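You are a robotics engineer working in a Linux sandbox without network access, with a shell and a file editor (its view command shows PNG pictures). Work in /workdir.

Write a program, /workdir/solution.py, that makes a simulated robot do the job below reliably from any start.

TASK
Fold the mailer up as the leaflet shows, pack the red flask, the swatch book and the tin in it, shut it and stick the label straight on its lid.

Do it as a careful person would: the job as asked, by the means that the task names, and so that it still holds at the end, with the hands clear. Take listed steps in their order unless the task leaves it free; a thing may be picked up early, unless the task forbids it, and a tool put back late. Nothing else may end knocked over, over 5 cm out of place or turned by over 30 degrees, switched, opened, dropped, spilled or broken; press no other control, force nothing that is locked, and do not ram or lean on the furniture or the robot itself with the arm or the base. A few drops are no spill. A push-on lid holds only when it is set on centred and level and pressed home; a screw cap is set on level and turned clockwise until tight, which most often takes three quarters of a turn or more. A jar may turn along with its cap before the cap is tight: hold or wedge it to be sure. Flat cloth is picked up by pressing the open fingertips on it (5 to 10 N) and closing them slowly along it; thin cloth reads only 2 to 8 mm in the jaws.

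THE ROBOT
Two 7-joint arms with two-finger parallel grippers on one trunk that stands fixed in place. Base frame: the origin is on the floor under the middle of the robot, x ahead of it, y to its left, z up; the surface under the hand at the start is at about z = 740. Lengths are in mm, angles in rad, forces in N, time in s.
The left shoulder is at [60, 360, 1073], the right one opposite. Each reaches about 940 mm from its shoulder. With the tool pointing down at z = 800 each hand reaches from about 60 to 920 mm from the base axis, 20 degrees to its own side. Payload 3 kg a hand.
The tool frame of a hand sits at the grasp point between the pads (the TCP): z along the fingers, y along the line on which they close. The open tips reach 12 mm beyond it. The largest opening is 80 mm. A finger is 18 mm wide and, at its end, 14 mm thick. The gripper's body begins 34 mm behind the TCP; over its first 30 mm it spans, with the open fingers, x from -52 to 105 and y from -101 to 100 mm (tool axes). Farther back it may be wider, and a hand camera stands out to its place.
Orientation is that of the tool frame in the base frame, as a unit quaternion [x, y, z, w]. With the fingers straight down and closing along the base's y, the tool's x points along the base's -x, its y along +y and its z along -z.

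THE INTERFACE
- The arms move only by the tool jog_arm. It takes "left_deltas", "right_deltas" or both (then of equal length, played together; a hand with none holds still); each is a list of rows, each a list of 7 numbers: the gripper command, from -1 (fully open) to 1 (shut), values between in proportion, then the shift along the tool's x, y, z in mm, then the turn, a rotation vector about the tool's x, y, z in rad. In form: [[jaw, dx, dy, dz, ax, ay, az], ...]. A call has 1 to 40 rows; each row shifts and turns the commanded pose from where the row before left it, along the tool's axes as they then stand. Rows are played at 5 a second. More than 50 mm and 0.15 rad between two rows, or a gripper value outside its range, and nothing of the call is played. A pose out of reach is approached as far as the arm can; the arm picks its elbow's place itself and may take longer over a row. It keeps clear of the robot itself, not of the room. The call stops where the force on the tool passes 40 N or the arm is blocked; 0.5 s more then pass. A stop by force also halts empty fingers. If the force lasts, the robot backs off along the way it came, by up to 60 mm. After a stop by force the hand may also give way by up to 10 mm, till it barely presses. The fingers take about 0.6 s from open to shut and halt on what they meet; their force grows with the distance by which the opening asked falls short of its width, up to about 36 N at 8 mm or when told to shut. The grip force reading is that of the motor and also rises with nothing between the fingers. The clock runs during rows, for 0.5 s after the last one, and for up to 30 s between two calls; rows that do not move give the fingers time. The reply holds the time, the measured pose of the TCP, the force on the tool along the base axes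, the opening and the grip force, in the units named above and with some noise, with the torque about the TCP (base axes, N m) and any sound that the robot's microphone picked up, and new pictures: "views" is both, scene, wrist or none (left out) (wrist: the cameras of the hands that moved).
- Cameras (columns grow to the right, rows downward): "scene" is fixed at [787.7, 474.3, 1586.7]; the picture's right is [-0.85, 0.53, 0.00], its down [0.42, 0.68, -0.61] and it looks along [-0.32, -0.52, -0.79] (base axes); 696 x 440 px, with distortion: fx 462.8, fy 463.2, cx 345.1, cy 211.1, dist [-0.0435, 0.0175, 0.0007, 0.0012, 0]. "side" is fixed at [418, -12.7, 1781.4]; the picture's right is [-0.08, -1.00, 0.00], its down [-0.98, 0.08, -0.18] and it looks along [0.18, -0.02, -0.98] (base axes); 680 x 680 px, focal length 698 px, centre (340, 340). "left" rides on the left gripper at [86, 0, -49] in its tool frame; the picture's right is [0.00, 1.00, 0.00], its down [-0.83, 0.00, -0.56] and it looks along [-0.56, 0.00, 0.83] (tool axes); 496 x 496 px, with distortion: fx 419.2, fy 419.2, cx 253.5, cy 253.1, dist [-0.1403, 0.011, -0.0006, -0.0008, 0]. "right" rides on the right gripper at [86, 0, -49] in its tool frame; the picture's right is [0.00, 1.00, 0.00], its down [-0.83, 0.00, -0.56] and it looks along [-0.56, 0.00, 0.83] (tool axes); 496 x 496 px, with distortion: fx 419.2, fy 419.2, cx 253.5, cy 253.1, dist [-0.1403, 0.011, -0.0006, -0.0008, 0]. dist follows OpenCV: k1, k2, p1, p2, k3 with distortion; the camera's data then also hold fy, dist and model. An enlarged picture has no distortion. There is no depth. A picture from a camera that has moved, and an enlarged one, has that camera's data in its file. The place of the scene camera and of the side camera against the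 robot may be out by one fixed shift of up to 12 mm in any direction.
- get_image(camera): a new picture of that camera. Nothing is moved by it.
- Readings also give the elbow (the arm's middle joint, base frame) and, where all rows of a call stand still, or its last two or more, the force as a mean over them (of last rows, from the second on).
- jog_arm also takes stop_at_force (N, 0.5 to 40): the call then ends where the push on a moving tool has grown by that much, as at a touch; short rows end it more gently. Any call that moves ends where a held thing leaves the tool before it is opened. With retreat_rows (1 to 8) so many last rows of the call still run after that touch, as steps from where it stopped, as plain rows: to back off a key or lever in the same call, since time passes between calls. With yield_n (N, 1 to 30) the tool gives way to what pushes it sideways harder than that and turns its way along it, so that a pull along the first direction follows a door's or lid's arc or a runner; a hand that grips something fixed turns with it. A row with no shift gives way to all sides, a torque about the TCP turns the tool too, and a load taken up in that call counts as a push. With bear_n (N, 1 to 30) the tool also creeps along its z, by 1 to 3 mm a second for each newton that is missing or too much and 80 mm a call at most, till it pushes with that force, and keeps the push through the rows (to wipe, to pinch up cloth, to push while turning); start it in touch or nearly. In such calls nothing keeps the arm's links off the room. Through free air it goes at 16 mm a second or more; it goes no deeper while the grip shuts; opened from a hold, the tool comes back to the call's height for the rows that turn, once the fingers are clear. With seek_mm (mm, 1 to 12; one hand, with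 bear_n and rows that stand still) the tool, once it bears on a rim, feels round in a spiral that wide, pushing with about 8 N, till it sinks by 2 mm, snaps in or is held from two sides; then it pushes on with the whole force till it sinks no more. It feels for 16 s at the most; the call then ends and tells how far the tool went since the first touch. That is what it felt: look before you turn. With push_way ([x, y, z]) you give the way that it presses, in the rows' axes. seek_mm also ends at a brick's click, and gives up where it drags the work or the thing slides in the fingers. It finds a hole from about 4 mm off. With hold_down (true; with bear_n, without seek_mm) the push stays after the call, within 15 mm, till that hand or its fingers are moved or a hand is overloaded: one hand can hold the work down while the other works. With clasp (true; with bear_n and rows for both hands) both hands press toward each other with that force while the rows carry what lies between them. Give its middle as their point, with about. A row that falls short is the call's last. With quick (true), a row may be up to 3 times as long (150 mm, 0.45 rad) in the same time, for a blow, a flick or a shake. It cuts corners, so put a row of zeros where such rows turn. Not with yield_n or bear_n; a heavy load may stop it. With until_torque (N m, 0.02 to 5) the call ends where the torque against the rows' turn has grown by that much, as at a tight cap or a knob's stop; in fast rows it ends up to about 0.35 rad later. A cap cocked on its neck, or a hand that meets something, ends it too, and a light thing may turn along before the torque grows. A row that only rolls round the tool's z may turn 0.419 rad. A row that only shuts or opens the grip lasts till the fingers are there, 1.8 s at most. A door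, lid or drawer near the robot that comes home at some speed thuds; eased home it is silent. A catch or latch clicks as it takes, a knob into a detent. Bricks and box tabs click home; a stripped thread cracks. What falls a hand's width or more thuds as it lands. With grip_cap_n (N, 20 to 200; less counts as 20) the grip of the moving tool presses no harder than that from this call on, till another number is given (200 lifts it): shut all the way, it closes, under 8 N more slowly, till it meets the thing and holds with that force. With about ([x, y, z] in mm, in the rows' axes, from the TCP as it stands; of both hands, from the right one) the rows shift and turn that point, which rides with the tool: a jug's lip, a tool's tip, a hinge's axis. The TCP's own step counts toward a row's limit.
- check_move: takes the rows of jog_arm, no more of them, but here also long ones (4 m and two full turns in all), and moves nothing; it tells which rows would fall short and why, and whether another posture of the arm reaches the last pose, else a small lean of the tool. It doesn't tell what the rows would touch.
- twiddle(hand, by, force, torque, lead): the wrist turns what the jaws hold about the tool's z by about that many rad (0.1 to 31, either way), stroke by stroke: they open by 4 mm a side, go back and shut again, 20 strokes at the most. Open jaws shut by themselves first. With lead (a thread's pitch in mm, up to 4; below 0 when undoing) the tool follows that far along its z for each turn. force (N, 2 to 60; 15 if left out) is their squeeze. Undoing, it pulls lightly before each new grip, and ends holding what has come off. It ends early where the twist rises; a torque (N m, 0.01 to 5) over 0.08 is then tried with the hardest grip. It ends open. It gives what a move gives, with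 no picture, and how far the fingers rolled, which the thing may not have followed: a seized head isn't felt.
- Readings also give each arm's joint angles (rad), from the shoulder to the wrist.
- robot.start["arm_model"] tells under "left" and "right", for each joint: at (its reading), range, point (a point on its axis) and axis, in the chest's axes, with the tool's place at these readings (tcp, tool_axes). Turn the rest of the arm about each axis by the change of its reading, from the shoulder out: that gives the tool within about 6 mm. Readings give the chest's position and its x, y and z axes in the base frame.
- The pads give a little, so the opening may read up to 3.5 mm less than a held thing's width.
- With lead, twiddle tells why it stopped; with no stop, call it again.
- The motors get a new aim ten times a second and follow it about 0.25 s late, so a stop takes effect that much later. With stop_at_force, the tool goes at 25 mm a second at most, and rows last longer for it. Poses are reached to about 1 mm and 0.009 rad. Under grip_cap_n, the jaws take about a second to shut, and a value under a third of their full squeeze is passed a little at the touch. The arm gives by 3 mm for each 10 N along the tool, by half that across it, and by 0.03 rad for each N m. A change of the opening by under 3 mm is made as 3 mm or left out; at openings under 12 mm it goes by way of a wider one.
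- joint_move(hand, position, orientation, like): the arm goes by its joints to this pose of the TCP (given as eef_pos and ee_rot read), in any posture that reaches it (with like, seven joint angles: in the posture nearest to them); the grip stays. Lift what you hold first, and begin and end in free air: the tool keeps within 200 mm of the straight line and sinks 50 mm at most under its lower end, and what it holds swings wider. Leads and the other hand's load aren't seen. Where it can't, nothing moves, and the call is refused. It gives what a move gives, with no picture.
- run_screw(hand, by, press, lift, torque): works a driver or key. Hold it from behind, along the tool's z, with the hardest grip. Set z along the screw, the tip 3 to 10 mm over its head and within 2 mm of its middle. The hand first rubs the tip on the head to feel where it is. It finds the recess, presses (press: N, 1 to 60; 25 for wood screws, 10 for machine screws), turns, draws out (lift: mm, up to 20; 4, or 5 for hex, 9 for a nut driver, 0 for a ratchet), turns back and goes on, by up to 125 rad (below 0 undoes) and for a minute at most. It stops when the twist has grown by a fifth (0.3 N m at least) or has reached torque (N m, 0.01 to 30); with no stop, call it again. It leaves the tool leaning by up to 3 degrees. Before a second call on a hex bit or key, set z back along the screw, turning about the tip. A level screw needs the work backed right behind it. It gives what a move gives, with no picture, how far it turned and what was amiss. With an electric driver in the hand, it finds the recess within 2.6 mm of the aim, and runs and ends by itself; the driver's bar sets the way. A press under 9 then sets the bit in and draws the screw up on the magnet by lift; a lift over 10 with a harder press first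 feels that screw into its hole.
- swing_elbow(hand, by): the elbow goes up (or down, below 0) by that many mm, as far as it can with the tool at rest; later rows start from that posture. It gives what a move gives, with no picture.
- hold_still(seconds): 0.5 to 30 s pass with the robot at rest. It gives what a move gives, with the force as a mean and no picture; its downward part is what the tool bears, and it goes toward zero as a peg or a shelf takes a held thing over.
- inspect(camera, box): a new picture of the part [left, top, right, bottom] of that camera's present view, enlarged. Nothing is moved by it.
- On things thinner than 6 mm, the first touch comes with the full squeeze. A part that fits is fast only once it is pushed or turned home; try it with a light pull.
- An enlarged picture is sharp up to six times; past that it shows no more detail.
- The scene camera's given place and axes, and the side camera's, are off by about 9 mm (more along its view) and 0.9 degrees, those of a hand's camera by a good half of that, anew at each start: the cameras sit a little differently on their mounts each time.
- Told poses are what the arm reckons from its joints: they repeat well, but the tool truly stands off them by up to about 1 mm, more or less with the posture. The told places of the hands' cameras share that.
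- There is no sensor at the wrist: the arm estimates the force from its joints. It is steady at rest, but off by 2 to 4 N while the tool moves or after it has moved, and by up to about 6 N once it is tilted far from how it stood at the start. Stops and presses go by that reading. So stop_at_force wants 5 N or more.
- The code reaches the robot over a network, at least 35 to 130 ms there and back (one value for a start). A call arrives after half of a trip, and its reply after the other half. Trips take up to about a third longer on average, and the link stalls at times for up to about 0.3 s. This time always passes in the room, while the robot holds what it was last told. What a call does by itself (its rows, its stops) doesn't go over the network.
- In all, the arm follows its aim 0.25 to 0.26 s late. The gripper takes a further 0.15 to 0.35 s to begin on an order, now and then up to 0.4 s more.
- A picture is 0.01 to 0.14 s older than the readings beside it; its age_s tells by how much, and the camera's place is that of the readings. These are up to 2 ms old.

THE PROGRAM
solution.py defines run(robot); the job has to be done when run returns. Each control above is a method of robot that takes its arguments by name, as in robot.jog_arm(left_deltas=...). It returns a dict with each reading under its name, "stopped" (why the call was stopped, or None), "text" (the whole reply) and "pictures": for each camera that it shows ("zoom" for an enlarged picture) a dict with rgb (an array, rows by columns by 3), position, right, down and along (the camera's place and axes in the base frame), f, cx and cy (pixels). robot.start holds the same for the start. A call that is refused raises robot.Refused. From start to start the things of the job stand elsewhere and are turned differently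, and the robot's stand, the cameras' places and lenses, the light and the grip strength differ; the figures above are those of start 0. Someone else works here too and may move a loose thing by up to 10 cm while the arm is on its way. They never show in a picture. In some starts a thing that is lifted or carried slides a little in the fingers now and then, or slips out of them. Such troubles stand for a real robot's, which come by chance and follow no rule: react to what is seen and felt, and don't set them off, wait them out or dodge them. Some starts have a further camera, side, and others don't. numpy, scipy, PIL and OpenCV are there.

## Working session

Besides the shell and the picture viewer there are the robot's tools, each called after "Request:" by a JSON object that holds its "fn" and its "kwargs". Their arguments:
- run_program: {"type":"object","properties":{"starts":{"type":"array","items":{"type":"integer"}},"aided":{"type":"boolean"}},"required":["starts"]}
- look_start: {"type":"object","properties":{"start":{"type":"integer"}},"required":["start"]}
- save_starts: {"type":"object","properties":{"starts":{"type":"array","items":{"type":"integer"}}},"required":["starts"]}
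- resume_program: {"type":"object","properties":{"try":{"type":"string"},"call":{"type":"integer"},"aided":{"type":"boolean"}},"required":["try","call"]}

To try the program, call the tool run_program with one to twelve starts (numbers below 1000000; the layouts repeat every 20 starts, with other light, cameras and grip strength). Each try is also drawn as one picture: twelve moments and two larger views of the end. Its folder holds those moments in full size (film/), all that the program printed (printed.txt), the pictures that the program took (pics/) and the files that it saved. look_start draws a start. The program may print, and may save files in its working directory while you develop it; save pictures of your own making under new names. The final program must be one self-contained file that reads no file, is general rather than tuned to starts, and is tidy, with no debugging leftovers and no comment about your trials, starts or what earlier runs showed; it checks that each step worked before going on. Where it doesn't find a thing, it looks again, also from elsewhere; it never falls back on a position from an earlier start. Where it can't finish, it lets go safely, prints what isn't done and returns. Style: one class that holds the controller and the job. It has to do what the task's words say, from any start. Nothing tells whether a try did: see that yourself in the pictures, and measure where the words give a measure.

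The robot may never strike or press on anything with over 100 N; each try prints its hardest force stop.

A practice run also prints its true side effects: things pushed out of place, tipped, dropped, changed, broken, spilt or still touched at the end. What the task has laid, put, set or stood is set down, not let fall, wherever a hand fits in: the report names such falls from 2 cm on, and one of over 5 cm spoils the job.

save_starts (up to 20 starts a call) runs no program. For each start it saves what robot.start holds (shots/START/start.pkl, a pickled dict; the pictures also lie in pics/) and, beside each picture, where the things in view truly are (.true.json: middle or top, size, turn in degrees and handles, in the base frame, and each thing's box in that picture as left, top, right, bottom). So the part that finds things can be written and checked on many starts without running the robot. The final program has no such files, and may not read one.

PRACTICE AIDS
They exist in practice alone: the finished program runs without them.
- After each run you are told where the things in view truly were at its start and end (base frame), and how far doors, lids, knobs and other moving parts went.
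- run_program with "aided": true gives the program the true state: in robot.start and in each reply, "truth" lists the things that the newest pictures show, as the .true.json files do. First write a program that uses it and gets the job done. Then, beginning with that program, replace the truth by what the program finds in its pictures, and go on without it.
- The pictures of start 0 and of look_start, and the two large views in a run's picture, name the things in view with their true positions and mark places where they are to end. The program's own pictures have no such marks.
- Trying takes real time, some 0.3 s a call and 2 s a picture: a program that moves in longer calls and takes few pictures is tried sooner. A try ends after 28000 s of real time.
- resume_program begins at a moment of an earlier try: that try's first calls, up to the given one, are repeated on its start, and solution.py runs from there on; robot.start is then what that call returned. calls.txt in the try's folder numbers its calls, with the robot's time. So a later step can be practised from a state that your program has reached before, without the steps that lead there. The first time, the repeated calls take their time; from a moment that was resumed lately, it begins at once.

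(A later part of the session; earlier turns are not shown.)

```bash
cd /workdir; cat src/10_head.py src/15_const.py src/50_motion.py
```

```text
"""Folds a roll-end mailer, packs three things in it, shuts it and labels it.

Lengths are in mm and angles in degrees.  The mailer's frame lies on the table under the middle
of its floor, with X to the right and Y toward the lid.
"""
import contextlib
import itertools
import re

import cv2
import numpy as np
from scipy import ndimage
from scipy.spatial import cKDTree
from scipy.spatial.distance import cdist
from scipy.spatial.transform import Rotation

HANDS = ("left", "right")
OTHER = {"left": "right", "right": "left"}
SIDE = {"left": -1, "right": 1}        # the side of the mailer, along its X, where a hand works
TABLE = 740.0
TRAVEL_HEIGHT = TABLE + 265            # fingertips pass over the open lid from here up
ROBOT_FRONT = 178                      # nearer to the robot than this, fingertips keep off the table's level
LOOK_LIMIT = 290                       # nearer to the robot than this, a raised hand meets its head
CRAMPED = 335                          # nearer to its shoulder than this, an arm can hardly hold its hand upright
STRETCHED = 0.5                        # rad at which the elbow joint counts as straight
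CAMERA_AT = (86, 0, -49)               # hand camera in the tool frame
CAMERA_TILT = 34.26                    # angle between its view and the fingers
CANVAS = 560                           # pixels across a picture once it is freed of distortion
CARD = 3.0                             # thickness of the mailer's card
CARD_HUE = 0.21                        # its excess of red over blue, as a share of both
TIP = 12                               # the fingertips reach this far beyond the tool's origin

# Joint angles of an arm with its hand held down before it, with the elbow from far out to far in.
ELBOWS = [(1.14, -1.09, -1.23, 2.38, -1.00, 1.44, 0.43), (0.50, -0.38, -0.79, 2.46, -0.32, 0.97, -0.07),
          (-0.51, -0.27, 0.19, 2.47, 0.06, 0.93, -0.37), (-1.45, -0.56, 1.07, 2.44, 0.56, 1.06, -0.75)]
# Rods (end, end, radius) that fill a hand, in the tool frame.
HAND_RODS = [((0, -72, -62), (0, 72, -62), 31), ((88, 0, -62), (30, 0, -90), 20),
             ((0, -65, -125), (0, 65, -125), 26), ((0, 0, 0), (0, 0, -40), 14)]


def box_outline(x0, x1, y0, y1):
    return [(x0, y0), (x1, y0), (x1, y1), (x0, y1)]


# The mailer's panels: parent, a point of the crease, the way out from the crease, and the outline.
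PANELS = {
    "floor": (None, (0, 0), (0, 1), box_outline(-93.25, 93.25, -56.5, 56.5)),
    "front": ("floor", (0, -56.5), (0, -1), box_outline(-90.5, 90.5, -111.5, -56.5)),
    "back": ("floor", (0, 56.5), (0, 1), box_outline(-90.5, 90.5, 56.5, 111.5)),
    "lid": ("back", (0, 111.5), (0, 1), box_outline(-82.5, 82.5, 111.5, 221)),
    "tuck": ("lid", (0, 221), (0, 1), [(-77.5, 221), (77.5, 221), (77.5, 251), (72.2, 263.7),
                                       (59.5, 269.5), (-59.5, 269.5), (-72.2, 263.7), (-77.5, 251)]),
}
EAR = [(90.5, 59), (142.5, 59), (142.5, 93), (118, 107.6), (90.5, 109.5)]
WING = [(82.5, 114), (95, 118), (108, 127.5), (121, 147), (128, 162), (128, 199), (82.5, 214)]
for _hand, _s in SIDE.items():
    for _name, _parent, _x, _flip, _outline in (
            ("wing", "lid", 82.5, 1, WING), ("front ear", "front", 90.5, -1, EAR),
            ("back ear", "back", 90.5, 1, EAR), ("wall", "floor", 93.25, 1, box_outline(93.25, 148.3, -58, 58)),
            ("top", _hand + " wall", 148.3, 1, box_outline(148.3, 155.2, -54, 54)),
            ("lining", _hand + " top", 155.2, 1, [(155.2, -54), (208.5, -50.5), (208.5, 50.5), (155.2, 54)])):
        PANELS[f"{_hand} {_name}"] = (_parent, (_s * _x, 0), (_s, 0),
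                                      [(_s * x, _flip * y) for x, y in _outline])



class MailerJob:
    """The controller of both arms and the job itself."""

    tries = 4                                            # how often a step is tried

    def __init__(self, robot):
        self.robot = robot
        self.state = dict(robot.start)
        self.aim = {h: self.measured(h) for h in HANDS}
        self.jaws = {h: self.state[h + "_opening"] for h in HANDS}
        self.arms = {h: self.build_arm(h) for h in HANDS}
        self.mount = {h: np.zeros(6) for h in HANDS}     # how each camera sits off its told place
        self.place = np.zeros(3)                         # x, y and yaw of the mailer
        self.angles = dict.fromkeys(CREASES, 0.0)
        self.tint = {}                                   # the table's colour in each camera
        self.things = {}                                 # x, y and yaw of what lies on the table
        self.packed = {}                                 # middle and half width, along X, of what lies in the box
        self.slant = None                                # of the right hand's grip, while it has the label
        self.last_hand, self.holder = "left", None       # the hand that moved last, and that holds the mailer
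        self.clicked, self.troubled = False, False
        self.edge, self.room = None, None                # the table's front edge and its free room

    # ------------------------------------------------------------------ a model of the arms

    def measured(self, hand):
        return pose(self.state[hand + "_eef_pos"],
                    Rotation.from_quat(self.state[hand + "_ee_rot"]).as_matrix())

    def posture(self, hand):
        """The arm's joint angles, as a list of one posture."""
        return np.array([self.state[hand + "_joint angles"]], float)

    def build_arm(self, hand):
        """The joints of an arm, and balls that fill its links."""
        model, chest = self.robot.start["arm_model"][hand], vec(*self.state["chest position"])
        points, axes = np.array(model["point"]) + chest, np.array(model["axis"], float)
        axes /= np.linalg.norm(axes, axis=1)[:, None]
        twists, ranges = np.zeros((7, 1, 4, 4)), np.array(model["range"], float)
        twists[:, 0, :3, :3], twists[:, 0, :3, 3] = np.cross(np.eye(3), axes[:, None]), np.cross(points, axes)
        ranges[3, 0] = STRETCHED
        tool = pose(np.array(model["tcp"]) + chest, spin(rotvec(np.array(model["tool_axes"]).T)))
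        inward, forward, up = SIDE[hand] * axes[5], SIDE[hand] * axes[4], -tool[:3, 2]
        wrist, flange = points[4], points[6]
        rods = [(2, points[0], points[2], 62),
                (3, points[3] - 45 * axes[3], points[3] + 45 * axes[3], 60),
                (4, wrist - 384 * forward, wrist - 230 * forward, 56),
                (4, wrist - 220 * forward + 30 * inward, wrist + 80 * inward, 50),
                (5, wrist, flange + 107 * up, 50), (5, flange + 112 * up, flange + 20 * up, 46)]
        rods += [(6, apply(tool, a), apply(tool, b), radius) for a, b, radius in HAND_RODS]
        balls = np.array([(link, *middle, radius) for link, a, b, radius in rods for middle in
                          np.linspace(a, b, int(np.linalg.norm(b - a) / 25) + 2)])
        return {"rest": np.array(model["at"]), "ranges": ranges, "points": points, "axes": axes, "twists": twists,
                "tool": tool, "links": balls[:, 0].astype(int), "middles": balls[:, 1:4], "radii": balls[:, 4]}

    def links(self, hand, postures):
        """For each posture: how far each link is moved from where the arm's model has it."""
        angles, twists = (postures - self.arms[hand]["rest"]).T[..., None, None], self.arms[hand]["twists"]
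        steps = np.eye(4) + np.sin(angles) * twists + (1 - np.cos(angles)) * (twists @ twists)
        return np.stack(list(itertools.accumulate(steps, np.matmul)), axis=1)

    def balls(self, hand, postures):
        """For each posture: the middles of the balls that fill the arm."""
        frames = self.links(hand, postures)[:, self.arms[hand]["links"], :3]
        return np.einsum("knij,nj->kni", frames[..., :3], self.arms[hand]["middles"]) + frames[..., 3]

    def follow(self, hand, goal, postures):
        """The postures after the least move that takes the tool to a nearby pose, and which get there."""
        arm = self.arms[hand]
        for _ in range(12):
            frames = self.links(hand, postures)
            tools = frames[:, -1] @ arm["tool"]
            errors = np.hstack([(goal[:3, 3] - tools[:, :3, 3]) / 300,
                                rotvec(goal[:3, :3] @ tools[:, :3, :3].swapaxes(1, 2))])
            there = np.abs(errors).max(axis=1) < 0.01
            if there.all():
                break
            axes, points = (np.einsum("knij,nj->kni", frames[..., :3, :3], arm[k]) for k in ("axes", "points"))
            slopes = np.dstack([np.cross(axes, tools[:, None, :3, 3] - frames[..., :3, 3] - points) / 300, axes])
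            steps = slopes @ np.linalg.solve(slopes.swapaxes(1, 2) @ slopes + 1e-4 * np.eye(6), errors[..., None])
            postures = postures + steps[..., 0] * 0.2 / np.abs(steps).max(axis=1).clip(0.2)
        return postures, there

    def leeway(self, hand, postures):
        """For each posture: how far the joints are from their ends and the wrist from the table; 1 is ample."""
        arm = self.arms[hand]
        spare = np.minimum(postures - arm["ranges"][:, 0], arm["ranges"][:, 1] - postures).min(axis=1)
        height = (self.balls(hand, postures)[..., 2] - arm["radii"])[:, arm["links"] < 6].min(axis=1) - TABLE
        return np.minimum((spare - 0.03) / 0.32, (height - 8) / 30)

    def arm_gap(self, hand, postures, others):
        """For each posture and each of the other arm: how far they are apart; hands may come nearer."""
        mine, theirs = self.balls(hand, postures), self.balls(OTHER[hand], others)
        radii = self.arms[hand]["radii"] - 18 * (self.arms[hand]["links"] > 4)
        gaps = cdist(mine.reshape(-1, 3), theirs.reshape(-1, 3)).reshape(*mine.shape[:2], *theirs.shape[:2])
        return (gaps - radii[:, None, None] - radii).min(axis=(1, 3))

    def postures_for(self, hand, tool):
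        """Postures that reach a pose, with the elbow in many places."""
        postures, low = np.array(ramp(ELBOWS, (7, 7, 7))), self.arms[hand]["ranges"][6, 0]
        for goal in self.route(hand, self.parked(hand), tool)[1::2] + [tool]:
            postures, _ = self.follow(hand, goal, postures)
        postures[:, 6] = low + (postures[:, 6] - low) % (2 * np.pi)
        return postures

    def rehearse(self, hand, path, others):
        """Postures over the start of a path and at its end, and their strain beside each of the other arm's."""
        def strain(share):
            return np.where(share > 0, 200 * (1 - share).clip(0) ** 2, np.inf)

        path = [only_pose(step) for step in path]
        top = over(path[0])
        starts = postures = self.postures_for(hand, top)
        leeway, gap = np.ones(len(starts)), np.full((len(starts), len(others)), np.inf)
        for goal in [top, between(top, path[0], 0.35), between(top, path[0], 0.7), *path]:
            postures, there = self.follow(hand, goal, postures)
            leeway = np.minimum(leeway, there * self.leeway(hand, postures))
            starts, postures, gap, leeway = (values[leeway > 0] for values in (starts, postures, gap, leeway))
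            if not len(starts):
                break
            gap = np.minimum(gap, self.arm_gap(hand, postures, others))
        return starts, postures, strain(leeway)[:, None] + strain((gap - 10) / 50)

    def plan(self, hand, path, then=(), frame=np.eye(4)):
        """The least strain of a path, and the postures to begin it in, the best first.

        then lists paths that the other hand takes while this one stays at the end of its own.
        """
        starts, ends, strains = self.rehearse(hand, posed(frame, path), self.posture(OTHER[hand]))
        strains = strains[:, 0] + 2 * np.abs(starts - self.posture(hand)).max(axis=1) + 3 * np.abs(starts[:, 2])
        for later in then:
            if np.isfinite(strains).any():
                strains += self.rehearse(OTHER[hand], posed(frame, later), ends)[2].min(axis=0, initial=np.inf)
        return strains.min(initial=np.inf), starts[np.argsort(strains)[:np.isfinite(strains).sum()]]

    def choose(self, options, failure):
        """The best choice among options (cost, works, choice), a work being what plan takes.

        After trouble, the next best get a chance.
        """
        best, choice = np.inf, None
        for cost, works, option in sorted(options, key=lambda option: option[0]):
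            cost += self.troubled * np.random.uniform(0, 40)
            for done, work in enumerate(works):
                cost += self.plan(*work)[0] if cost + 6 * (len(works) - done) < best else np.inf
            if cost < best:
                best, choice = cost, option
        if choice is None:
            raise RuntimeError(failure)
        return choice

    # ------------------------------------------------------------------ moving

    def call(self, control, **arguments):
        reply = getattr(self.robot, control)(**arguments)
        self.state.update(reply)
        self.clicked |= any("heard" in line and "click" in line for line in reply.get("text", "").splitlines())
        return reply

    def cut(self, hand, path, mm, rad):
        """Cuts a path into steps (pose, opening) that are mm and rad apart at the most."""
        steps = [(self.aim[hand], self.jaws[hand])]
        for goal in path:
            start, before = steps[-1]
            goal, opening = goal if isinstance(goal, tuple) else (goal, before)
            count = int(max(np.divide(apart(start, goal), (mm, rad))) - 1e-6) + 1
            steps += [(between(start, goal, part), before + part * (opening - before))
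                      for part in np.arange(1, count + 1) / count]
        return steps[1:]

    def rows(self, hand, steps):
        rows, start = [], self.aim[hand]
        for goal, opening in steps:
            step, start = np.linalg.inv(start) @ goal, goal
            rows.append([float(v) for v in (np.clip(1 - opening / 40, -1, 1), *step[:3, 3], *rotvec(step[:3, :3]))])
        return rows

    def move(self, hand, path=None, opening=None, frame=np.eye(4), mm=40, rad=0.14, wait=0, loaded=False):
        """Moves a hand to a step or along a path of them; the jaws go to opening as it sets off.

        It goes on past a few poses that are out of reach and, unless the hand is loaded, where card
        slides out of the fingers.  Any other stop raises RuntimeError.
        """
        path = [self.aim[hand]] if path is None else posed(frame, path)
        self.jaws[hand], self.last_hand = self.jaws[hand] if opening is None else opening, hand
        steps, other, hitches = self.cut(hand, path, mm, rad), OTHER[hand], 0
        steps += steps[-1:] * wait
        while steps:
            reply = self.call("jog_arm", **{hand + "_deltas": self.rows(hand, steps[:40])})
            stopped, row = reply["stopped"], re.search(r"(?:stopped in|the arm can:) row (\d+)", reply["text"])
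            done = min(int(row[1]) if row else 40, len(steps))
            (self.aim[hand], self.jaws[hand]), steps = steps[done - 1], steps[done - bool(stopped):]
            if not (stopped or row):
                continue
            self.aim[hand], hitches = self.measured(hand), hitches + 1
            if stopped:
                held, self.aim[other] = self.aim[other], self.measured(other)
                if loaded or "left the tool" not in stopped:
                    raise RuntimeError(stopped)
                if self.distance(other, held) > 2:
                    self.move(other, held, mm=2)
            if hitches > 4:
                raise RuntimeError("a path is out of reach")
            steps = self.cut(hand, steps, mm + 0.01, rad + 0.001)
        if self.distance(hand, path[-1]) > 20:
            self.aim[hand] = self.measured(hand)
            raise RuntimeError("a pose is out of reach")

    def distance(self, hand, step):
        return apart(self.measured(hand), only_pose(step))[0]

    def work(self, hand, path, opening=None, **options):
        """Like move, with the poses in the mailer's frame."""
        self.move(hand, path, opening, on_table(*self.place), **options)

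    def grip(self, hand, opening):
        """Opens or shuts the jaws; returns how far apart they end."""
        self.move(hand, opening=opening, wait=4)
        return self.state[hand + "_opening"]

    def dwell(self, seconds):
        """Keeps a crease bent, so that it springs back less."""
        self.call("hold_still", seconds=seconds)

    def route(self, hand, start, goal):
        """A way from pose to pose that turns the wrist the way its last joint allows."""
        def tilt_and_yaw(frame):
            fingers = frame[:3, 2]
            axis = np.cross((0, 0, -1), fingers)
            tilt = axis / (np.linalg.norm(axis) + 1e-9) * np.arccos(np.clip(-fingers[2], -1, 1))
            stop = heading(frame[:3, 3] - self.arms[hand]["points"][0]) + 45 * SIDE[hand]
            return np.r_[frame[:3, 3], tilt, stop + (heading(spin(-tilt) @ frame[:3, 0]) - stop) % 360]

        a, b = tilt_and_yaw(start), tilt_and_yaw(goal)
        count = int(np.linalg.norm((b - a) / vec(120, 120, 120, 0.4, 0.4, 0.4, 24))) + 1
        return [pose(k[:3], spin(k[3:6]) @ upright(k[6])) for k in np.linspace(a, b, count + 1)[1:]]

    def travel(self, hand, path, opening=None, then=(), frame=np.eye(4)):
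        """Goes up, across in the posture that suits a path best, and down to that path's first step."""
        postures, first = self.plan(hand, path, then, frame)[1], posed(frame, path)[0]
        postures = postures if len(postures) else self.plan(hand, [first])[1]
        first, opening = first if isinstance(first, tuple) else (first, opening)
        top = over(first)
        if self.aim[hand][2, 3] < TRAVEL_HEIGHT - 1:
            self.move(hand, over(self.aim[hand]), mm=48)
        for like in postures[:6:2]:
            with contextlib.suppress(self.robot.Refused):
                reply = self.call("joint_move", hand=hand, position=top[:3, 3].tolist(), like=like.tolist(),
                                  orientation=Rotation.from_matrix(top[:3, :3]).as_quat().tolist())
                self.aim[hand], self.last_hand = top, hand
                if reply["stopped"]:
                    self.aim = {h: self.measured(h) for h in HANDS}
                    raise RuntimeError(reply["stopped"])
                break
        else:
            self.move(hand, self.route(hand, self.aim[hand], top), mm=48)
        if first[2, 3] < TRAVEL_HEIGHT or opening not in (None, self.jaws[hand]):
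            self.move(hand, first, opening, mm=48)

    def go(self, hand, path, opening=None, then=()):
        """Like travel, with the poses in the mailer's frame."""
        self.travel(hand, path, opening, then, on_table(*self.place))

    def feel(self, hand, start, way, reach=12):
        """How far a hand goes from a pose along a way, both in the mailer's frame, until it is held back."""
        direction, lags = turn("z", self.place[2]) @ way, []
        for distance in range(reach):
            self.work(hand, pose(distance * vec(*way)) @ start, mm=3, wait=1)
            lags.append((self.aim[hand] - self.measured(hand))[:3, 3] @ direction)
            if lags[-1] - lags[0] > 1.9:
                return distance - (lags[-1] - lags[0])
        raise RuntimeError("nothing is felt where it is expected")

    def park(self, *hands):
        for hand in sorted(hands, key=lambda hand: hand != self.last_hand):
            if self.distance(hand, self.parked(hand)) > 20:
                self.travel(hand, self.parked(hand))

    @staticmethod
    def parked(hand):
        return pose((480, -500 * SIDE[hand], TABLE + 290), upright(180))

    def withdraw(self):
        """Lets go and brings both hands clear, the one that moved last first."""
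        hands, self.holder = (self.last_hand, OTHER[self.last_hand]), None
        for hand in hands:
            if self.measured(hand)[2, 3] < TRAVEL_HEIGHT - 60:
                with contextlib.suppress(RuntimeError):
                    if self.state[hand + "_opening"] > 1.5:
                        self.grip(hand, min(80, self.state[hand + "_opening"] + 14))
                with contextlib.suppress(RuntimeError):
                    self.move(hand, self.aim[hand] @ pose((0, 0, -30)), mm=5)
        for hand in hands * 3:
            try:
                self.park(hand)
            except RuntimeError:
                away = (self.measured(hand) - self.measured(OTHER[hand]))[:3, 3] * (1, 1, 0)
                with contextlib.suppress(RuntimeError):
                    self.move(hand, pose(40 * away / (np.linalg.norm(away) + 1)) @ self.aim[hand], mm=10)
```

```bash
cd /workdir; cat src/20_geom.py src/30_model.py src/35_things.py src/40_zones.py
```

```text
def vec(*values):
    return np.array(values, float)


def sin(degrees):
    return np.sin(np.radians(degrees))


def cos(degrees):
    return np.cos(np.radians(degrees))


def wrap(degrees):
    return (degrees + 180) % 360 - 180


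def heading(v):
    return np.degrees(np.arctan2(v[1], v[0]))


def spin(rotvec):
    return cv2.Rodrigues(np.asarray(rotvec, float))[0]


def rotvec(matrix):
    return Rotation.from_matrix(matrix).as_rotvec()


def turn(axis, degrees):
    return spin(np.radians(degrees) * np.eye(3)["xyz".index(axis)])


def pose(point=(0, 0, 0), rotation=np.eye(3)):
    matrix = np.eye(4)
    matrix[:3, :3], matrix[:3, 3] = rotation, point
    return matrix


def on_table(x, y, yaw):
    return pose((x, y, TABLE), turn("z", yaw))


def raised(frame, height):
    return pose((0, 0, height)) @ frame


def apply(frame, points):
    return np.asarray(points, float) @ frame[:3, :3].T + frame[:3, 3]


def upright(yaw, lean=0):
    """The tool pointing down with its camera toward yaw; a lean above 0 raises the camera."""
    return turn("z", yaw) @ turn("x", 180) @ turn("y", lean)


def viewpoint(target, yaw, slant, distance):
    """The tool pose whose camera looks at target from the side yaw, slant off the vertical."""
    rotation = upright(yaw, CAMERA_TILT - slant)
    ahead = vec(*CAMERA_AT) + distance * vec(-sin(CAMERA_TILT), 0, cos(CAMERA_TILT))
    return pose(np.asarray(target) - rotation @ ahead, rotation)


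def between(start, end, part):
    swing = rotvec(start[:3, :3].T @ end[:3, :3])
    return pose(start[:3, 3] + part * (end[:3, 3] - start[:3, 3]),
                start[:3, :3] @ spin(part * swing))


def ramp(keys, counts):
    """Steps from each tuple of numbers to the next; the first tuple itself is left out."""
    keys = np.array(keys, float)
    return [k for a, b, n in zip(keys, keys[1:], counts) for k in np.linspace(a, b, n + 1)[1:]]



def apart(start, end):
    """How far two poses are apart, in mm and in rad."""
    return np.linalg.norm(end[:3, 3] - start[:3, 3]), np.linalg.norm(rotvec(start[:3, :3].T @ end[:3, :3]))


def posed(frame, path):
    """A path of steps, each a pose or a pair of a pose and an opening, brought out of a frame."""
    path = path if isinstance(path, list) else [path]
    return [(frame @ step[0], step[1]) if isinstance(step, tuple) else frame @ step for step in path]


def only_pose(step):
    return step[0] if isinstance(step, tuple) else step


def over(tool):
    """The pose raised to the travel height."""
    return raised(tool, max(0, TRAVEL_HEIGHT - tool[2, 3]))

def panel_frames(angles):
    """Where each panel is moved to, in the mailer's frame, by the creases' angles."""
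    frames = {"floor": np.eye(4)}
    for name in CREASES:
        parent, (x, y), (dx, dy), _ = PANELS[name]
        rotation, hinge = spin(np.radians(angles[name]) * vec(dy, -dx, 0)), vec(x, y, CARD / 2)
        frames[name] = frames[parent] @ pose(hinge - rotation @ hinge, rotation)
    return np.array(list(frames.values()))


def sample_panels():
    """The panels' corners and points along their edges: rows of panel, point and edge direction."""
    corners, edges = [], []
    for index, (_, _, _, outline) in enumerate(PANELS.values()):
        ring = np.array(outline, float)
        for a, b in zip(ring, np.roll(ring, -1, axis=0)):
            length = np.linalg.norm(b - a)
            count = int(length / 5) + 1
            for z in (0, CARD):
                corners.append((index, *a, z))
                edges += [(index, *(a + (b - a) * (k + 0.5) / count), z, *(b - a) / length, 0)
                          for k in range(count)]
    return np.array(corners), np.array(edges)


CREASES = list(PANELS)[1:]
CORNERS, EDGES = sample_panels()


def placed(samples, place, angles, along=0):
    """Samples of the panels in the base frame, moved by along in their edges' direction."""
    frames = (on_table(*place) @ panel_frames(angles))[samples[:, 0].astype(int)]
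    points = samples[:, 1:4] + along * samples[:, -3:]
    return np.einsum("nij,nj->ni", frames[:, :3, :3], points) + frames[:, :3, 3]


def project(camera, points):
    """Pixels of points for a camera given as (pose, focal length)."""
    frame, focal = camera
    local = (np.asarray(points, float) - frame[:3, 3]) @ frame[:3, :3]
    return CANVAS / 2 + focal * local[..., :2] / np.maximum(local[..., 2:], 15)


def fill_hull(mask, pixels, scale=1):
    corners = np.round(16 * ((pixels + 0.5) * scale - 0.5)).astype(np.int32)
    cv2.fillConvexPoly(mask, cv2.convexHull(corners), 1, cv2.LINE_8, 4)


def silhouette(camera, place, angles, scale):
    pixels = project(camera, placed(CORNERS, place, angles))
    mask = np.zeros((int(CANVAS * scale),) * 2, np.uint8)
    for part in np.split(pixels, np.flatnonzero(np.diff(CORNERS[:, 0])) + 1):
        fill_hull(mask, part, scale)
    return mask


def pick_pixels(image, pixels, outside=0, how=cv2.INTER_LINEAR):
    pixels = np.asarray(pixels, np.float32)
    return cv2.remap(image, pixels[..., 0], pixels[..., 1], how, borderValue=outside)


def seen_from_above(image, camera, frame, half_x, half_y, step, outside=0):
    """The picture laid on the plane of frame: rows along its x, columns along its y."""
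    x, y = np.meshgrid(np.arange(-half_x, half_x + step / 2, step),
                       np.arange(-half_y, half_y + step / 2, step), indexing="ij")
    return pick_pixels(image, project(camera, apply(frame, np.dstack([x, y, 0 * x]))), outside)



def warmth(rgb):
    red, _, blue = cv2.split(rgb)
    return np.clip((red - blue) / (red + blue + 0.1) / 0.3 - 0.9, 0, 1)


def blueness(rgb):
    red, _, blue = cv2.split(rgb)
    return np.clip((blue - red - 0.05) / 0.2, 0, 1)


def whiteness(rgb):
    return np.log(np.clip(rgb[..., 1], 0.65, None))


LIKE = 0.65                            # the least likeness at which a thing counts as found
ITEMS = {"red flask": (22, 46), "swatch book": (16, 44), "tin": (24, 24)}    # half width and length
GRASP_HEIGHT = {"red flask": 18, "swatch book": 17, "tin": 19}
PLACE_IN_BOX = {"red flask": (-31, 26.5), "swatch book": (37, 26.5), "tin": (3, 34)}    # X and height of the tool

# How a thing looks from above: its colour, the height of its outline, and patches of that colour
# (half width, from and to along its length, level), the first of them being its surroundings.
LOOKS = {
    "red flask": (warmth, 13, [(31, -55, 55, 0), (22, -46, 27, 1), (8, 27, 46, 1), (10, -36, 20, 0.6)]),
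    "swatch book": (whiteness, 16, [(25, -53, 53, 0), (16, -44, 44, 1), (5, -37, 37, 0.2)]),
    "tin": (blueness, 17, [(33, -33, 33, 0), (24, -24, 24, 1), (12, -12, 12, 0.4)]),
    "label": (whiteness, 75, [(42, -50, 54, 0), (42, -7, 54, -0.6), (28, -38, 38, 1), (21, -32, -5, 0.2), (21, -5, 30, 0.5)]),
}


def best_match(name, image, yaws, step):
    """Likeness, offset from the image's middle and yaw of the best match of a thing's look."""
    count, best = int(68 / step), (-1, None, None)
    u, v = np.mgrid[-count:count + 1, -count:count + 1].astype(np.float32) * step
    for yaw in yaws:
        x, y = cos(yaw) * u + sin(yaw) * v, cos(yaw) * v - sin(yaw) * u
        x, y = (np.hypot(x, y), 0 * y) if name == "tin" else (np.abs(x), y)
        pattern, mask = np.zeros_like(u), np.zeros_like(u)
        for half, start, end, level in LOOKS[name][2]:
            share = np.clip(np.minimum(half - x, np.minimum(y - start, end - y)) / step + 0.5, 0, 1)
            pattern, mask = pattern + share * (level - pattern), np.maximum(mask, share)
        mask /= mask.sum()
        pattern -= (pattern * mask).sum()
        spread = cv2.filter2D(image ** 2, -1, mask) - cv2.filter2D(image, -1, mask) ** 2
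        likeness = cv2.filter2D(image, -1, pattern * mask) / np.sqrt((spread + 0.005) * (pattern ** 2 * mask).sum())
        likeness = likeness[count:-count, count:-count]
        at = np.unravel_index(likeness.argmax(), likeness.shape)
        if likeness[at] > best[0]:
            best = (likeness[at], (np.array(at) - (np.array(likeness.shape) - 1) / 2) * step, yaw)
    return best


# The map of the table.
CELL, MAP_HALF, MAP_FRAME = 5, (500, 750), on_table(550, 0, 0)
MAP = np.dstack(np.meshgrid(np.arange(50, 1051, CELL), np.arange(-750, 751, CELL), TABLE, indexing="ij"))

WORK_PLACE = vec(550, 20, -90)         # where both arms reach all of the box best

# Zones that the mailer or the hands take up: X from and to, Y from and to, and the lowest height.
BLANK = [(-143, 143, -112, 112, 0), (-211, 211, -58, 58, 0), (-128, 128, 112, 215, 0), (-78, 78, 215, 270, 0)]
FRONT_ZONE = BLANK + [(-45, 45, -232, -112, 0)]
BACK_ZONE = [(-22, 22, 270, 425, 0), (-110, 110, 130, 400, 30), (-105, 105, -175, -20, 30)]
CARRY_ZONE = [(-80, 80, -160, 45, 55), (-170, 170, -75, -40, 55)]
EAR_ZONE = [(140, 245, 30, 95, 0), (80, 300, -175, 90, 30)]
SIDE_ZONE = EAR_ZONE + [(200, 255, -20, 20, 0), (95, 345, -125, 50, 30), (95, 300, 50, 125, 30)]
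CLOSING_ZONE = [(-460, -95, -110, 110, 40), (-460, 460, -45, 195, 85)]


def footprint(name):
    """The rectangle that a thing stands on, and its height; the label's is that of its feeder."""
    if name == "label":
        return -62, 62, -38, 106, 80
    return -ITEMS[name][0], ITEMS[name][0], -ITEMS[name][1], ITEMS[name][1], 20


def discs(zone, side=1):
    """Discs (x, y, height, radius) that cover a zone, mirrored to that side."""
    def middles(low, high):
        count = int((high - low) / 25) + 1
        return low + (np.arange(count) + 0.5) * (high - low) / count

    return np.array([(side * x, y, z, 13) for x0, x1, y0, y1, z in zone
                     for x in middles(x0, x1) for y in middles(y0, y1)])


def shifted(spots, places):
    """The discs as they lie for each of many places (x, y, yaw)."""
    x, y, yaw = np.reshape(places, (-1, 3)).T[..., None]
    u, v, height, radius = spots.T
    return np.stack(np.broadcast_arrays(x + cos(yaw) * u - sin(yaw) * v, y + sin(yaw) * u + cos(yaw) * v,
                                        height, radius), axis=-1).astype(np.float32)


def grid(*axes):
    return np.stack(np.meshgrid(*axes), axis=-1).reshape(-1, len(axes)).astype(float)


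def unlike(costs, places, count):
    """So many pairs of a cost and a place: the cheapest first, and none like an earlier one."""
    best = []
    for _ in range(count):
        best.append((costs.min(), places[costs.argmin()]))
        costs = np.where(np.abs((places - best[-1][1]) * (1, 1, 3)).max(axis=1) < 35, np.inf, costs)
    return best


def hand_discs(tool, opening):
    """Discs that cover the fingers, body and camera of a hand."""
    parts = [(0, sign * (opening / 2 + 8), z, 10) for sign in (-1, 1) for z in (2, -16)]
    parts += [(0, y, -58, 24) for y in np.linspace(-80, 80, 7)] + [(90, 0, -66, 20), (-40, 0, -64, 18)]
    parts += [(0, 0, z, 52) for z in (-130, -190, -250)]
    points, radii = apply(tool, np.array(parts)[:, :3]), np.array(parts)[:, 3]
    return np.column_stack([points[:, :2], points[:, 2] - TABLE - radii, radii])
```

```bash
cd /workdir; cat src/45_poses.py src/70_plan.py
```

```text
# ---------------------------------------------------------------------- poses in the mailer's frame

LID_CHAIN = ((56.5, 1.5), (55, 109.5, 48))             # back wall, lid and tuck, seen along X
SIDE_CHAIN = ((93.2, 1.5), (55, 7, 53))                # outer wall, its top and lining, seen along Y
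OPEN_LID = pose((0, 57.3, 56.5), turn("x", -13))       # the lid at rest on the finished walls


def on_chain(chain, angles, distance):
    """The point that far along a chain of panels, and the normal of the outer face there."""
    point, slope = vec(*chain[0]), 0
    for length, angle in zip(chain[1], angles):
        slope += angle
        point = point + min(length, distance) * vec(cos(slope), sin(slope))
        distance -= length
        if distance <= 1e-6:
            break
    return point, vec(sin(slope), -cos(slope))


def toward(side):
    """The yaw of the mailer's X on that side."""
    return 90 - 90 * side


def touching(point, rotation, part):
    """The pose that brings a part of the tool to a point."""
    return pose(np.asarray(point, float) - rotation @ np.asarray(part, float), rotation)


def floor_press(x, y, z, yaw, lean):
    return pose((x, y, z), upright(yaw, -lean))


def front_finger(x, rotation, y, z):
    """The open hand with the lowest outer corner of its rear finger at x, y and z."""
    tip = touching((x, y, z), rotation, (0, 54 * np.sign(rotation[1, 1]), TIP))
    return raised(tip, 9 * abs(rotation[2, 0]))


def tuck_edge(side, back, lid, tuck, squeeze):
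    """The shut fingers' side against the free edge of the tuck."""
    (y, z), normal = on_chain(LID_CHAIN, (back, lid, tuck), 212.5)
    return pose((0, y + 1.5 * normal[0] + 14 - squeeze, z - 1.5 + TIP), upright(toward(side)))


def behind_lid(y, z, lean=28):
    """The shut fingers' tip at y and z, leaning away from the box."""
    return touching((0, y, z), upright(90, -lean), (-7, 0, TIP))


def lid_swing(angle, radius=None):
    """The shut fingers under the tuck, at an angle round the foot of the back wall."""
    radius = radius or np.interp(angle, (6, 25, 60, 90, 105), (210, 209, 206, 200, 198))
    return behind_lid(56.5 + radius * cos(angle) - 18 * sin(20), 1.5 + radius * sin(angle) - 18 * cos(20), 20)


def back_push(angle):
    point, normal = on_chain(LID_CHAIN, (angle,), 45)
    return behind_lid(*(point + 1.5 * normal), np.interp(angle, (90, 160), (28, 24)))


def back_hold(y, z):
    return floor_press(0, y, z, -90, 24)


def wall_grip(side, y, z, x=55):
    """Astride the front wall, leaning out to that side."""
    return pose((side * x, y, z), turn("x", 2.5) @ upright(toward(side), -18))


def tipped(side, angle):
    """How the box moves as it is tipped onto that side."""
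    hinge = vec(side * 93, 0, 1.5)
    return raised(touching(hinge, turn("y", side * angle), hinge), min(2.5, angle / 2))


def inner_finger(side, point, opening, forward=0, outward=0):
    """The camera to the front, and the tip of the finger that is nearer the middle at a point."""
    rotation = turn("y", side * outward) @ upright(-90, -forward)
    return touching(vec(side, 1, 1) * point, rotation, (0, side * (opening / 2 + 7), TIP)), opening


def ear_push(side, end, wall, angle, gap=0, radius=None):
    """A fingertip on the outside of the ear at the front (end -1) or back (end 1) wall."""
    radius = radius or np.interp(angle, (0, 25, 45, 70), (52, 48, 42, 37) if end > 0 else (42, 42, 41, 37))
    forward, outward = (30, np.interp(angle, (10, 70), (12, 0))) if end > 0 else (0, 0)
    off = 1.5 + gap + 9 * abs(cos(angle)) + 12 * sin(angle) + forward / 3 * max(0, cos(angle))
    point = (vec(90.5, end * (56.5 + 42 * cos(wall)), 29) + radius * vec(cos(angle), -end * sin(angle), 0)
             + off * vec(sin(angle), end * cos(angle), 0))
    return inner_finger(side, point, 80, forward, outward)


def flap_edge(side, wall, squeeze, outward):
    """The shut fingers' side against the free edge of a straight side flap."""
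    point, normal = on_chain(SIDE_CHAIN, (wall, 0, 0), 115)
    x, z = (point + 1.5 * normal + (10 - squeeze) * vec(cos(outward), -sin(outward))
            - 18 * vec(sin(outward), cos(outward)))
    return inner_finger(side, (x, 0, z), 0, 0, outward)


def flap_face(side, wall, top, lining, along, opening):
    """The inner fingertip on the outer face of the lining."""
    point, normal = on_chain(SIDE_CHAIN, (wall, top, lining), 62 + along)
    x, z = point + 1.5 * normal + 7 * vec(cos(22), -sin(22))
    return inner_finger(side, (x, 0, z), opening, 0, 22)


def flap_pinch(side, x, z, opening, outward):
    """The jaws over the rolled side, with the outer pad's tip at x and z."""
    x, z = vec(x, z) - (opening + 7) * vec(cos(outward), -sin(outward))
    return inner_finger(side, (x, 0, z), opening, 0, outward)


def astride(side, z):
    return pose((side * 89.2, 0, z), upright(-90))


def level(side, point, tilt, part=(-9, 0, TIP)):
    """The hand coming from that side, tilted from the vertical, with its camera up."""
    return touching(point, upright(toward(-side), tilt), part)


def tuck_grip(side, bend=0, above=0, x=5):
    return OPEN_LID @ pose((0, 0, 109.5), turn("x", bend)) @ pose((side * x, 0, 25 + above), upright(toward(side), -8))


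def wing_push(side, angle, opening=40, gap=0, radius=36, tilt=75, height=68):
    """The front fingertip on the outside of a wing of the open lid."""
    x, y = (vec(82.5, 0) + radius * vec(cos(angle), -sin(angle))
            + (1.5 + gap + 7 * abs(cos(angle))) * vec(sin(angle), cos(angle)))
    return OPEN_LID @ level(side, (side * x, y + 7 + opening / 2, height), tilt, (9, 0, TIP)), opening


def tuck_push(angle, gap=0):
    """The front fingertip on the outside of the tuck."""
    point, normal = on_chain(LID_CHAIN, (90, -13, angle), 201.5)
    y, z = point + (1.5 + gap + 7 * abs(normal[0])) * normal
    return pose((-5, y + 37, z + TIP), upright(0)), 60


def lid_push(lid, along, opening, gap=0):
    """The rear fingertip on the outside of the lid."""
    point, normal = on_chain(LID_CHAIN, (90, lid), 55 + along)
    y, z = point + 1.5 * normal
    return pose((0, y + gap - opening / 2, z + TIP), upright(0)), opening


def lid_straddle(lid, tuck, opening):
    """The rear fingertip on the lid and the front one on the tuck."""
    crease, normal = on_chain(LID_CHAIN, (90, lid, tuck), 164.501)
    tips = [lid_push(lid, along, opening) for along in np.arange(20, 105, 0.25)]
    return min(tips, key=lambda t: abs((t[0][1:3, 3] - (opening / 2, TIP) - crease) @ normal - 1.5))


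def in_box(x, z, y=-12):
    return pose((x, y, z), upright(-90))


def label_grip(slant, y, z, pitch, opening):
    """Coming at a slant from the right, with the label's free end at y and z on the lower pad.

    The frame is the label's, at its free end; the pads slope by pitch.
    """
    rotation = turn("x", -pitch) @ turn("z", slant) @ np.array([[-1, 0, 0], [0, 0, 1], [0, 1, 0]])
    normal, down = vec(0, sin(pitch), cos(pitch)), vec(0, cos(pitch), -sin(pitch))
    point = vec(0, y, z) + normal * opening / 2 + down * (15 - TIP * cos(slant) - 9 * sin(slant))
    return pose(point, rotation), opening


def label_lay(slant, y, z, pitch, opening=0):
    """The same grip over the lid of the shut box."""
    return posed(pose((22, -42, 56.3)), label_grip(slant, y, z, pitch, opening))[0]


def label_press(x, y, z):
    return level(-1, (x, y, z), 60)


def box_rest(x, z):
    """The left hand's fingers lying on the left side of the box."""
    return level(-1, (-x, 0, z), 82)


# The main poses that a hand goes through in a piece of work; its posture is chosen by them.

def back_paths(side):
    return ([back_hold(-25, 100), back_hold(-36, 17)],
            [raised(tuck_edge(side, 0, 0, 0, -12), 60), tuck_edge(side, 0, 0, 0, 0), lid_swing(6, 222),
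             *map(lid_swing, (35, 70, 88, 102, 70, 40)), behind_lid(240, 30), behind_lid(136, 10),
             back_push(100), back_push(155)])


def ear_start(side, end, wall):
    return ear_push(side, end, wall, 0, gap=6, radius=66 if end > 0 else 42)[0]


def ear_path(side, end):
    return [raised(ear_start(side, end, 80), 50)] + [ear_push(side, end, 80, angle) for angle in (0, 40, 90, 140)]


def tipping_path(side):
    return [tipped(side, angle) @ wall_grip(-side, -57.7, 36) for angle in (0, 30, 62, 30, 0)]


def side_path(side):
    return [inner_finger(side, (235, 0, 130), 0), flap_edge(side, 22, -14, 15), flap_edge(side, 70, 3, 22),
            flap_pinch(side, 102, 46, 56, 22), flap_pinch(side, 97, 27, 28, -8), astride(side, 25)]


def wing_path(side):
    return [wing_push(side, 0, gap=15, radius=110, tilt=45, height=110), wing_push(side, 0, gap=15, radius=70),
            wing_push(side, 80), wing_push(side, 161, 14.4)]


def tuck_path(side):
    return [tuck_grip(side, above=55), *[tuck_grip(side, 72), tuck_push(122)] * (side > 0), tuck_grip(side)]


def shutting_paths():
    return ([box_rest(130, 90), box_rest(91, 58)],
            [raised(lid_push(-13, 99, 80, 12)[0], 70), lid_push(0, 99, 80), lid_push(48, 95, 56), lid_push(90, 62, 56)])


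def label_paths(slant):
    return ([label_lay(slant, 21, 110, 40), label_lay(slant, 21, 52, 40), label_lay(slant, -80, 120, 40),
             label_lay(slant, 12.5, 22, 60)], [label_press(-80, 14, 130), label_press(14, 14, 58)])

    # ------------------------------------------------------------------ planning

    def card_discs(self, every=5):
        """Discs along the edges of the mailer as it is folded now, in its own frame."""
        points = placed(EDGES[EDGES[:, 3] == 0][::every], (0, 0, 0), self.angles) - (0, 0, TABLE)
        return np.column_stack([points, np.full(len(points), 4)])

    def overlaps(self, spots):
        """For each set of discs: how deep they reach into each thing and into all that is fixed."""
        x, y, height, radius = np.moveaxis(spots, -1, 0)
        rows, columns = (np.clip(np.rint((v - MAP[0, 0, k]) / CELL), 0, MAP.shape[k] - 1).astype(int)
                         for k, v in enumerate((x, y)))
        depths = {"fixed": np.where(height < 280, radius - self.room[rows, columns], -99).max(axis=-1)}
        for name, (px, py, yaw) in self.things.items():
            x0, x1, y0, y1, top = footprint(name)
            u, v = cos(yaw) * (x - px) + sin(yaw) * (y - py), cos(yaw) * (y - py) - sin(yaw) * (x - px)
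            gaps = np.hypot(u, v) - x1 if name == "tin" else np.hypot(u - u.clip(x0, x1), v - v.clip(y0, y1))
            depths[name] = np.where(height < top, radius - gaps, -99).max(axis=-1)
        return depths

    def crowding(self, spots, item_cost=120, but=None):
        """What it costs to take up each set of discs: little for items, which can be put aside."""
        return sum(item_cost * (depth > -4) if name in ITEMS else 3 * (depth + 12).clip(0) ** 2
                   for name, depth in self.overlaps(spots).items() if name != but)

    def overhang(self, places, points, margin):
        """What it costs that these points of the mailer come near the table's front edge."""
        x = shifted(np.array([(*point, 0, 0) for point in points]), places)[..., 0].min(axis=1)
        return 3 * (self.edge + margin - x).clip(0) ** 2

    def best_places(self, zone, ideal, spread):
        """Pairs of a cost and a place, turned by up to spread, for work in a zone."""
        yaws = ideal[2] + spread * np.linspace(-1, 1, 7)
        places = np.vstack([grid(np.arange(380, 681, 12), np.arange(-160, 261, 12), yaws), self.place])
        places[-1, 2] = ideal[2] + np.clip(wrap(self.place[2] - ideal[2]), -spread, spread)
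        way = np.linalg.norm((places - self.place)[:, :2], axis=1) + 2 * np.abs(wrap(places[:, 2] - self.place[2]))
        costs = (self.crowding(shifted(np.vstack([zone, self.card_discs(8)]), places))
                 + self.overhang(places, grid((-93, 93), (-57, 57)), 25)
                 + 0.002 * (((places - ideal) * (1, 0.7, 5)) ** 2).sum(axis=1) + 0.2 * way + 20 * (way > 4))
        return unlike(costs, places, 40)

    def places_for_back(self, hand):
        return self.best_places(discs(BACK_ZONE), vec(470, -50 * SIDE[hand], -90 - 42 * SIDE[hand]), 33)

    def plan_back(self):
        """The lifting hand and the place of the mailer for raising the back wall."""
        options = []
        for hand in HANDS:
            hold, lift = back_paths(SIDE[hand])
            options += [(cost, [(OTHER[hand], hold, [lift], on_table(*place))], (hand, place))
                        for cost, place in self.places_for_back(hand)]
        return self.choose(options, "there is no place for raising the back wall")

    def place_for(self, zone, works):
        """Where the mailer has to lie, with its lid away from the robot, for works in a zone."""
        return self.choose([(cost, [(*work, on_table(*place)) for work in works], place)
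                            for cost, place in self.best_places(zone, WORK_PLACE, 21)],
                           "there is no place for the work")

    def way_to(self, goal):
        """Places along which the mailer gets to the goal, by way of one bend at the most."""
        goal = np.r_[goal[:2], self.place[2] + wrap(goal[2] - self.place[2])]
        spots = np.vstack([self.card_discs(8), discs(CARRY_ZONE)[::2]])
        bends = np.array([self.place + part * (goal - self.place) for part in (0.5, 0.15, 0.85)])
        bends = (bends[:, None] + grid((0, -60, 60), (0, -60, 60, 120), (0, -30, 30))).reshape(-1, 3)
        ways = np.array([ramp([self.place, bend, goal], (10, 10)) for bend in bends])
        costs = self.crowding(shifted(spots, ways), 0) + self.overhang(ways, [(0, 0)], 50)
        lengths = np.linalg.norm(np.diff(ways, axis=1) * (1, 1, 3), axis=2).sum(axis=1)
        swept = self.crowding(shifted(spots, ways).reshape(len(ways), -1, 4))
        return ways[(costs.reshape(len(ways), -1).mean(axis=1) + swept + 0.3 * lengths).argmin()]

    def make_room(self, spots):
        """Puts aside the items that lie under these discs."""
        spots = spots.reshape(-1, 4)
        for _ in range(5):
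            blocking = [name for name, depth in self.overlaps(spots).items() if name in ITEMS and depth > -3]
            if not blocking:
                return
            self.attempt(self.put_aside, max(blocking, key=lambda name: self.things[name][1]), spots)
        raise RuntimeError("there is no room on the table")
```

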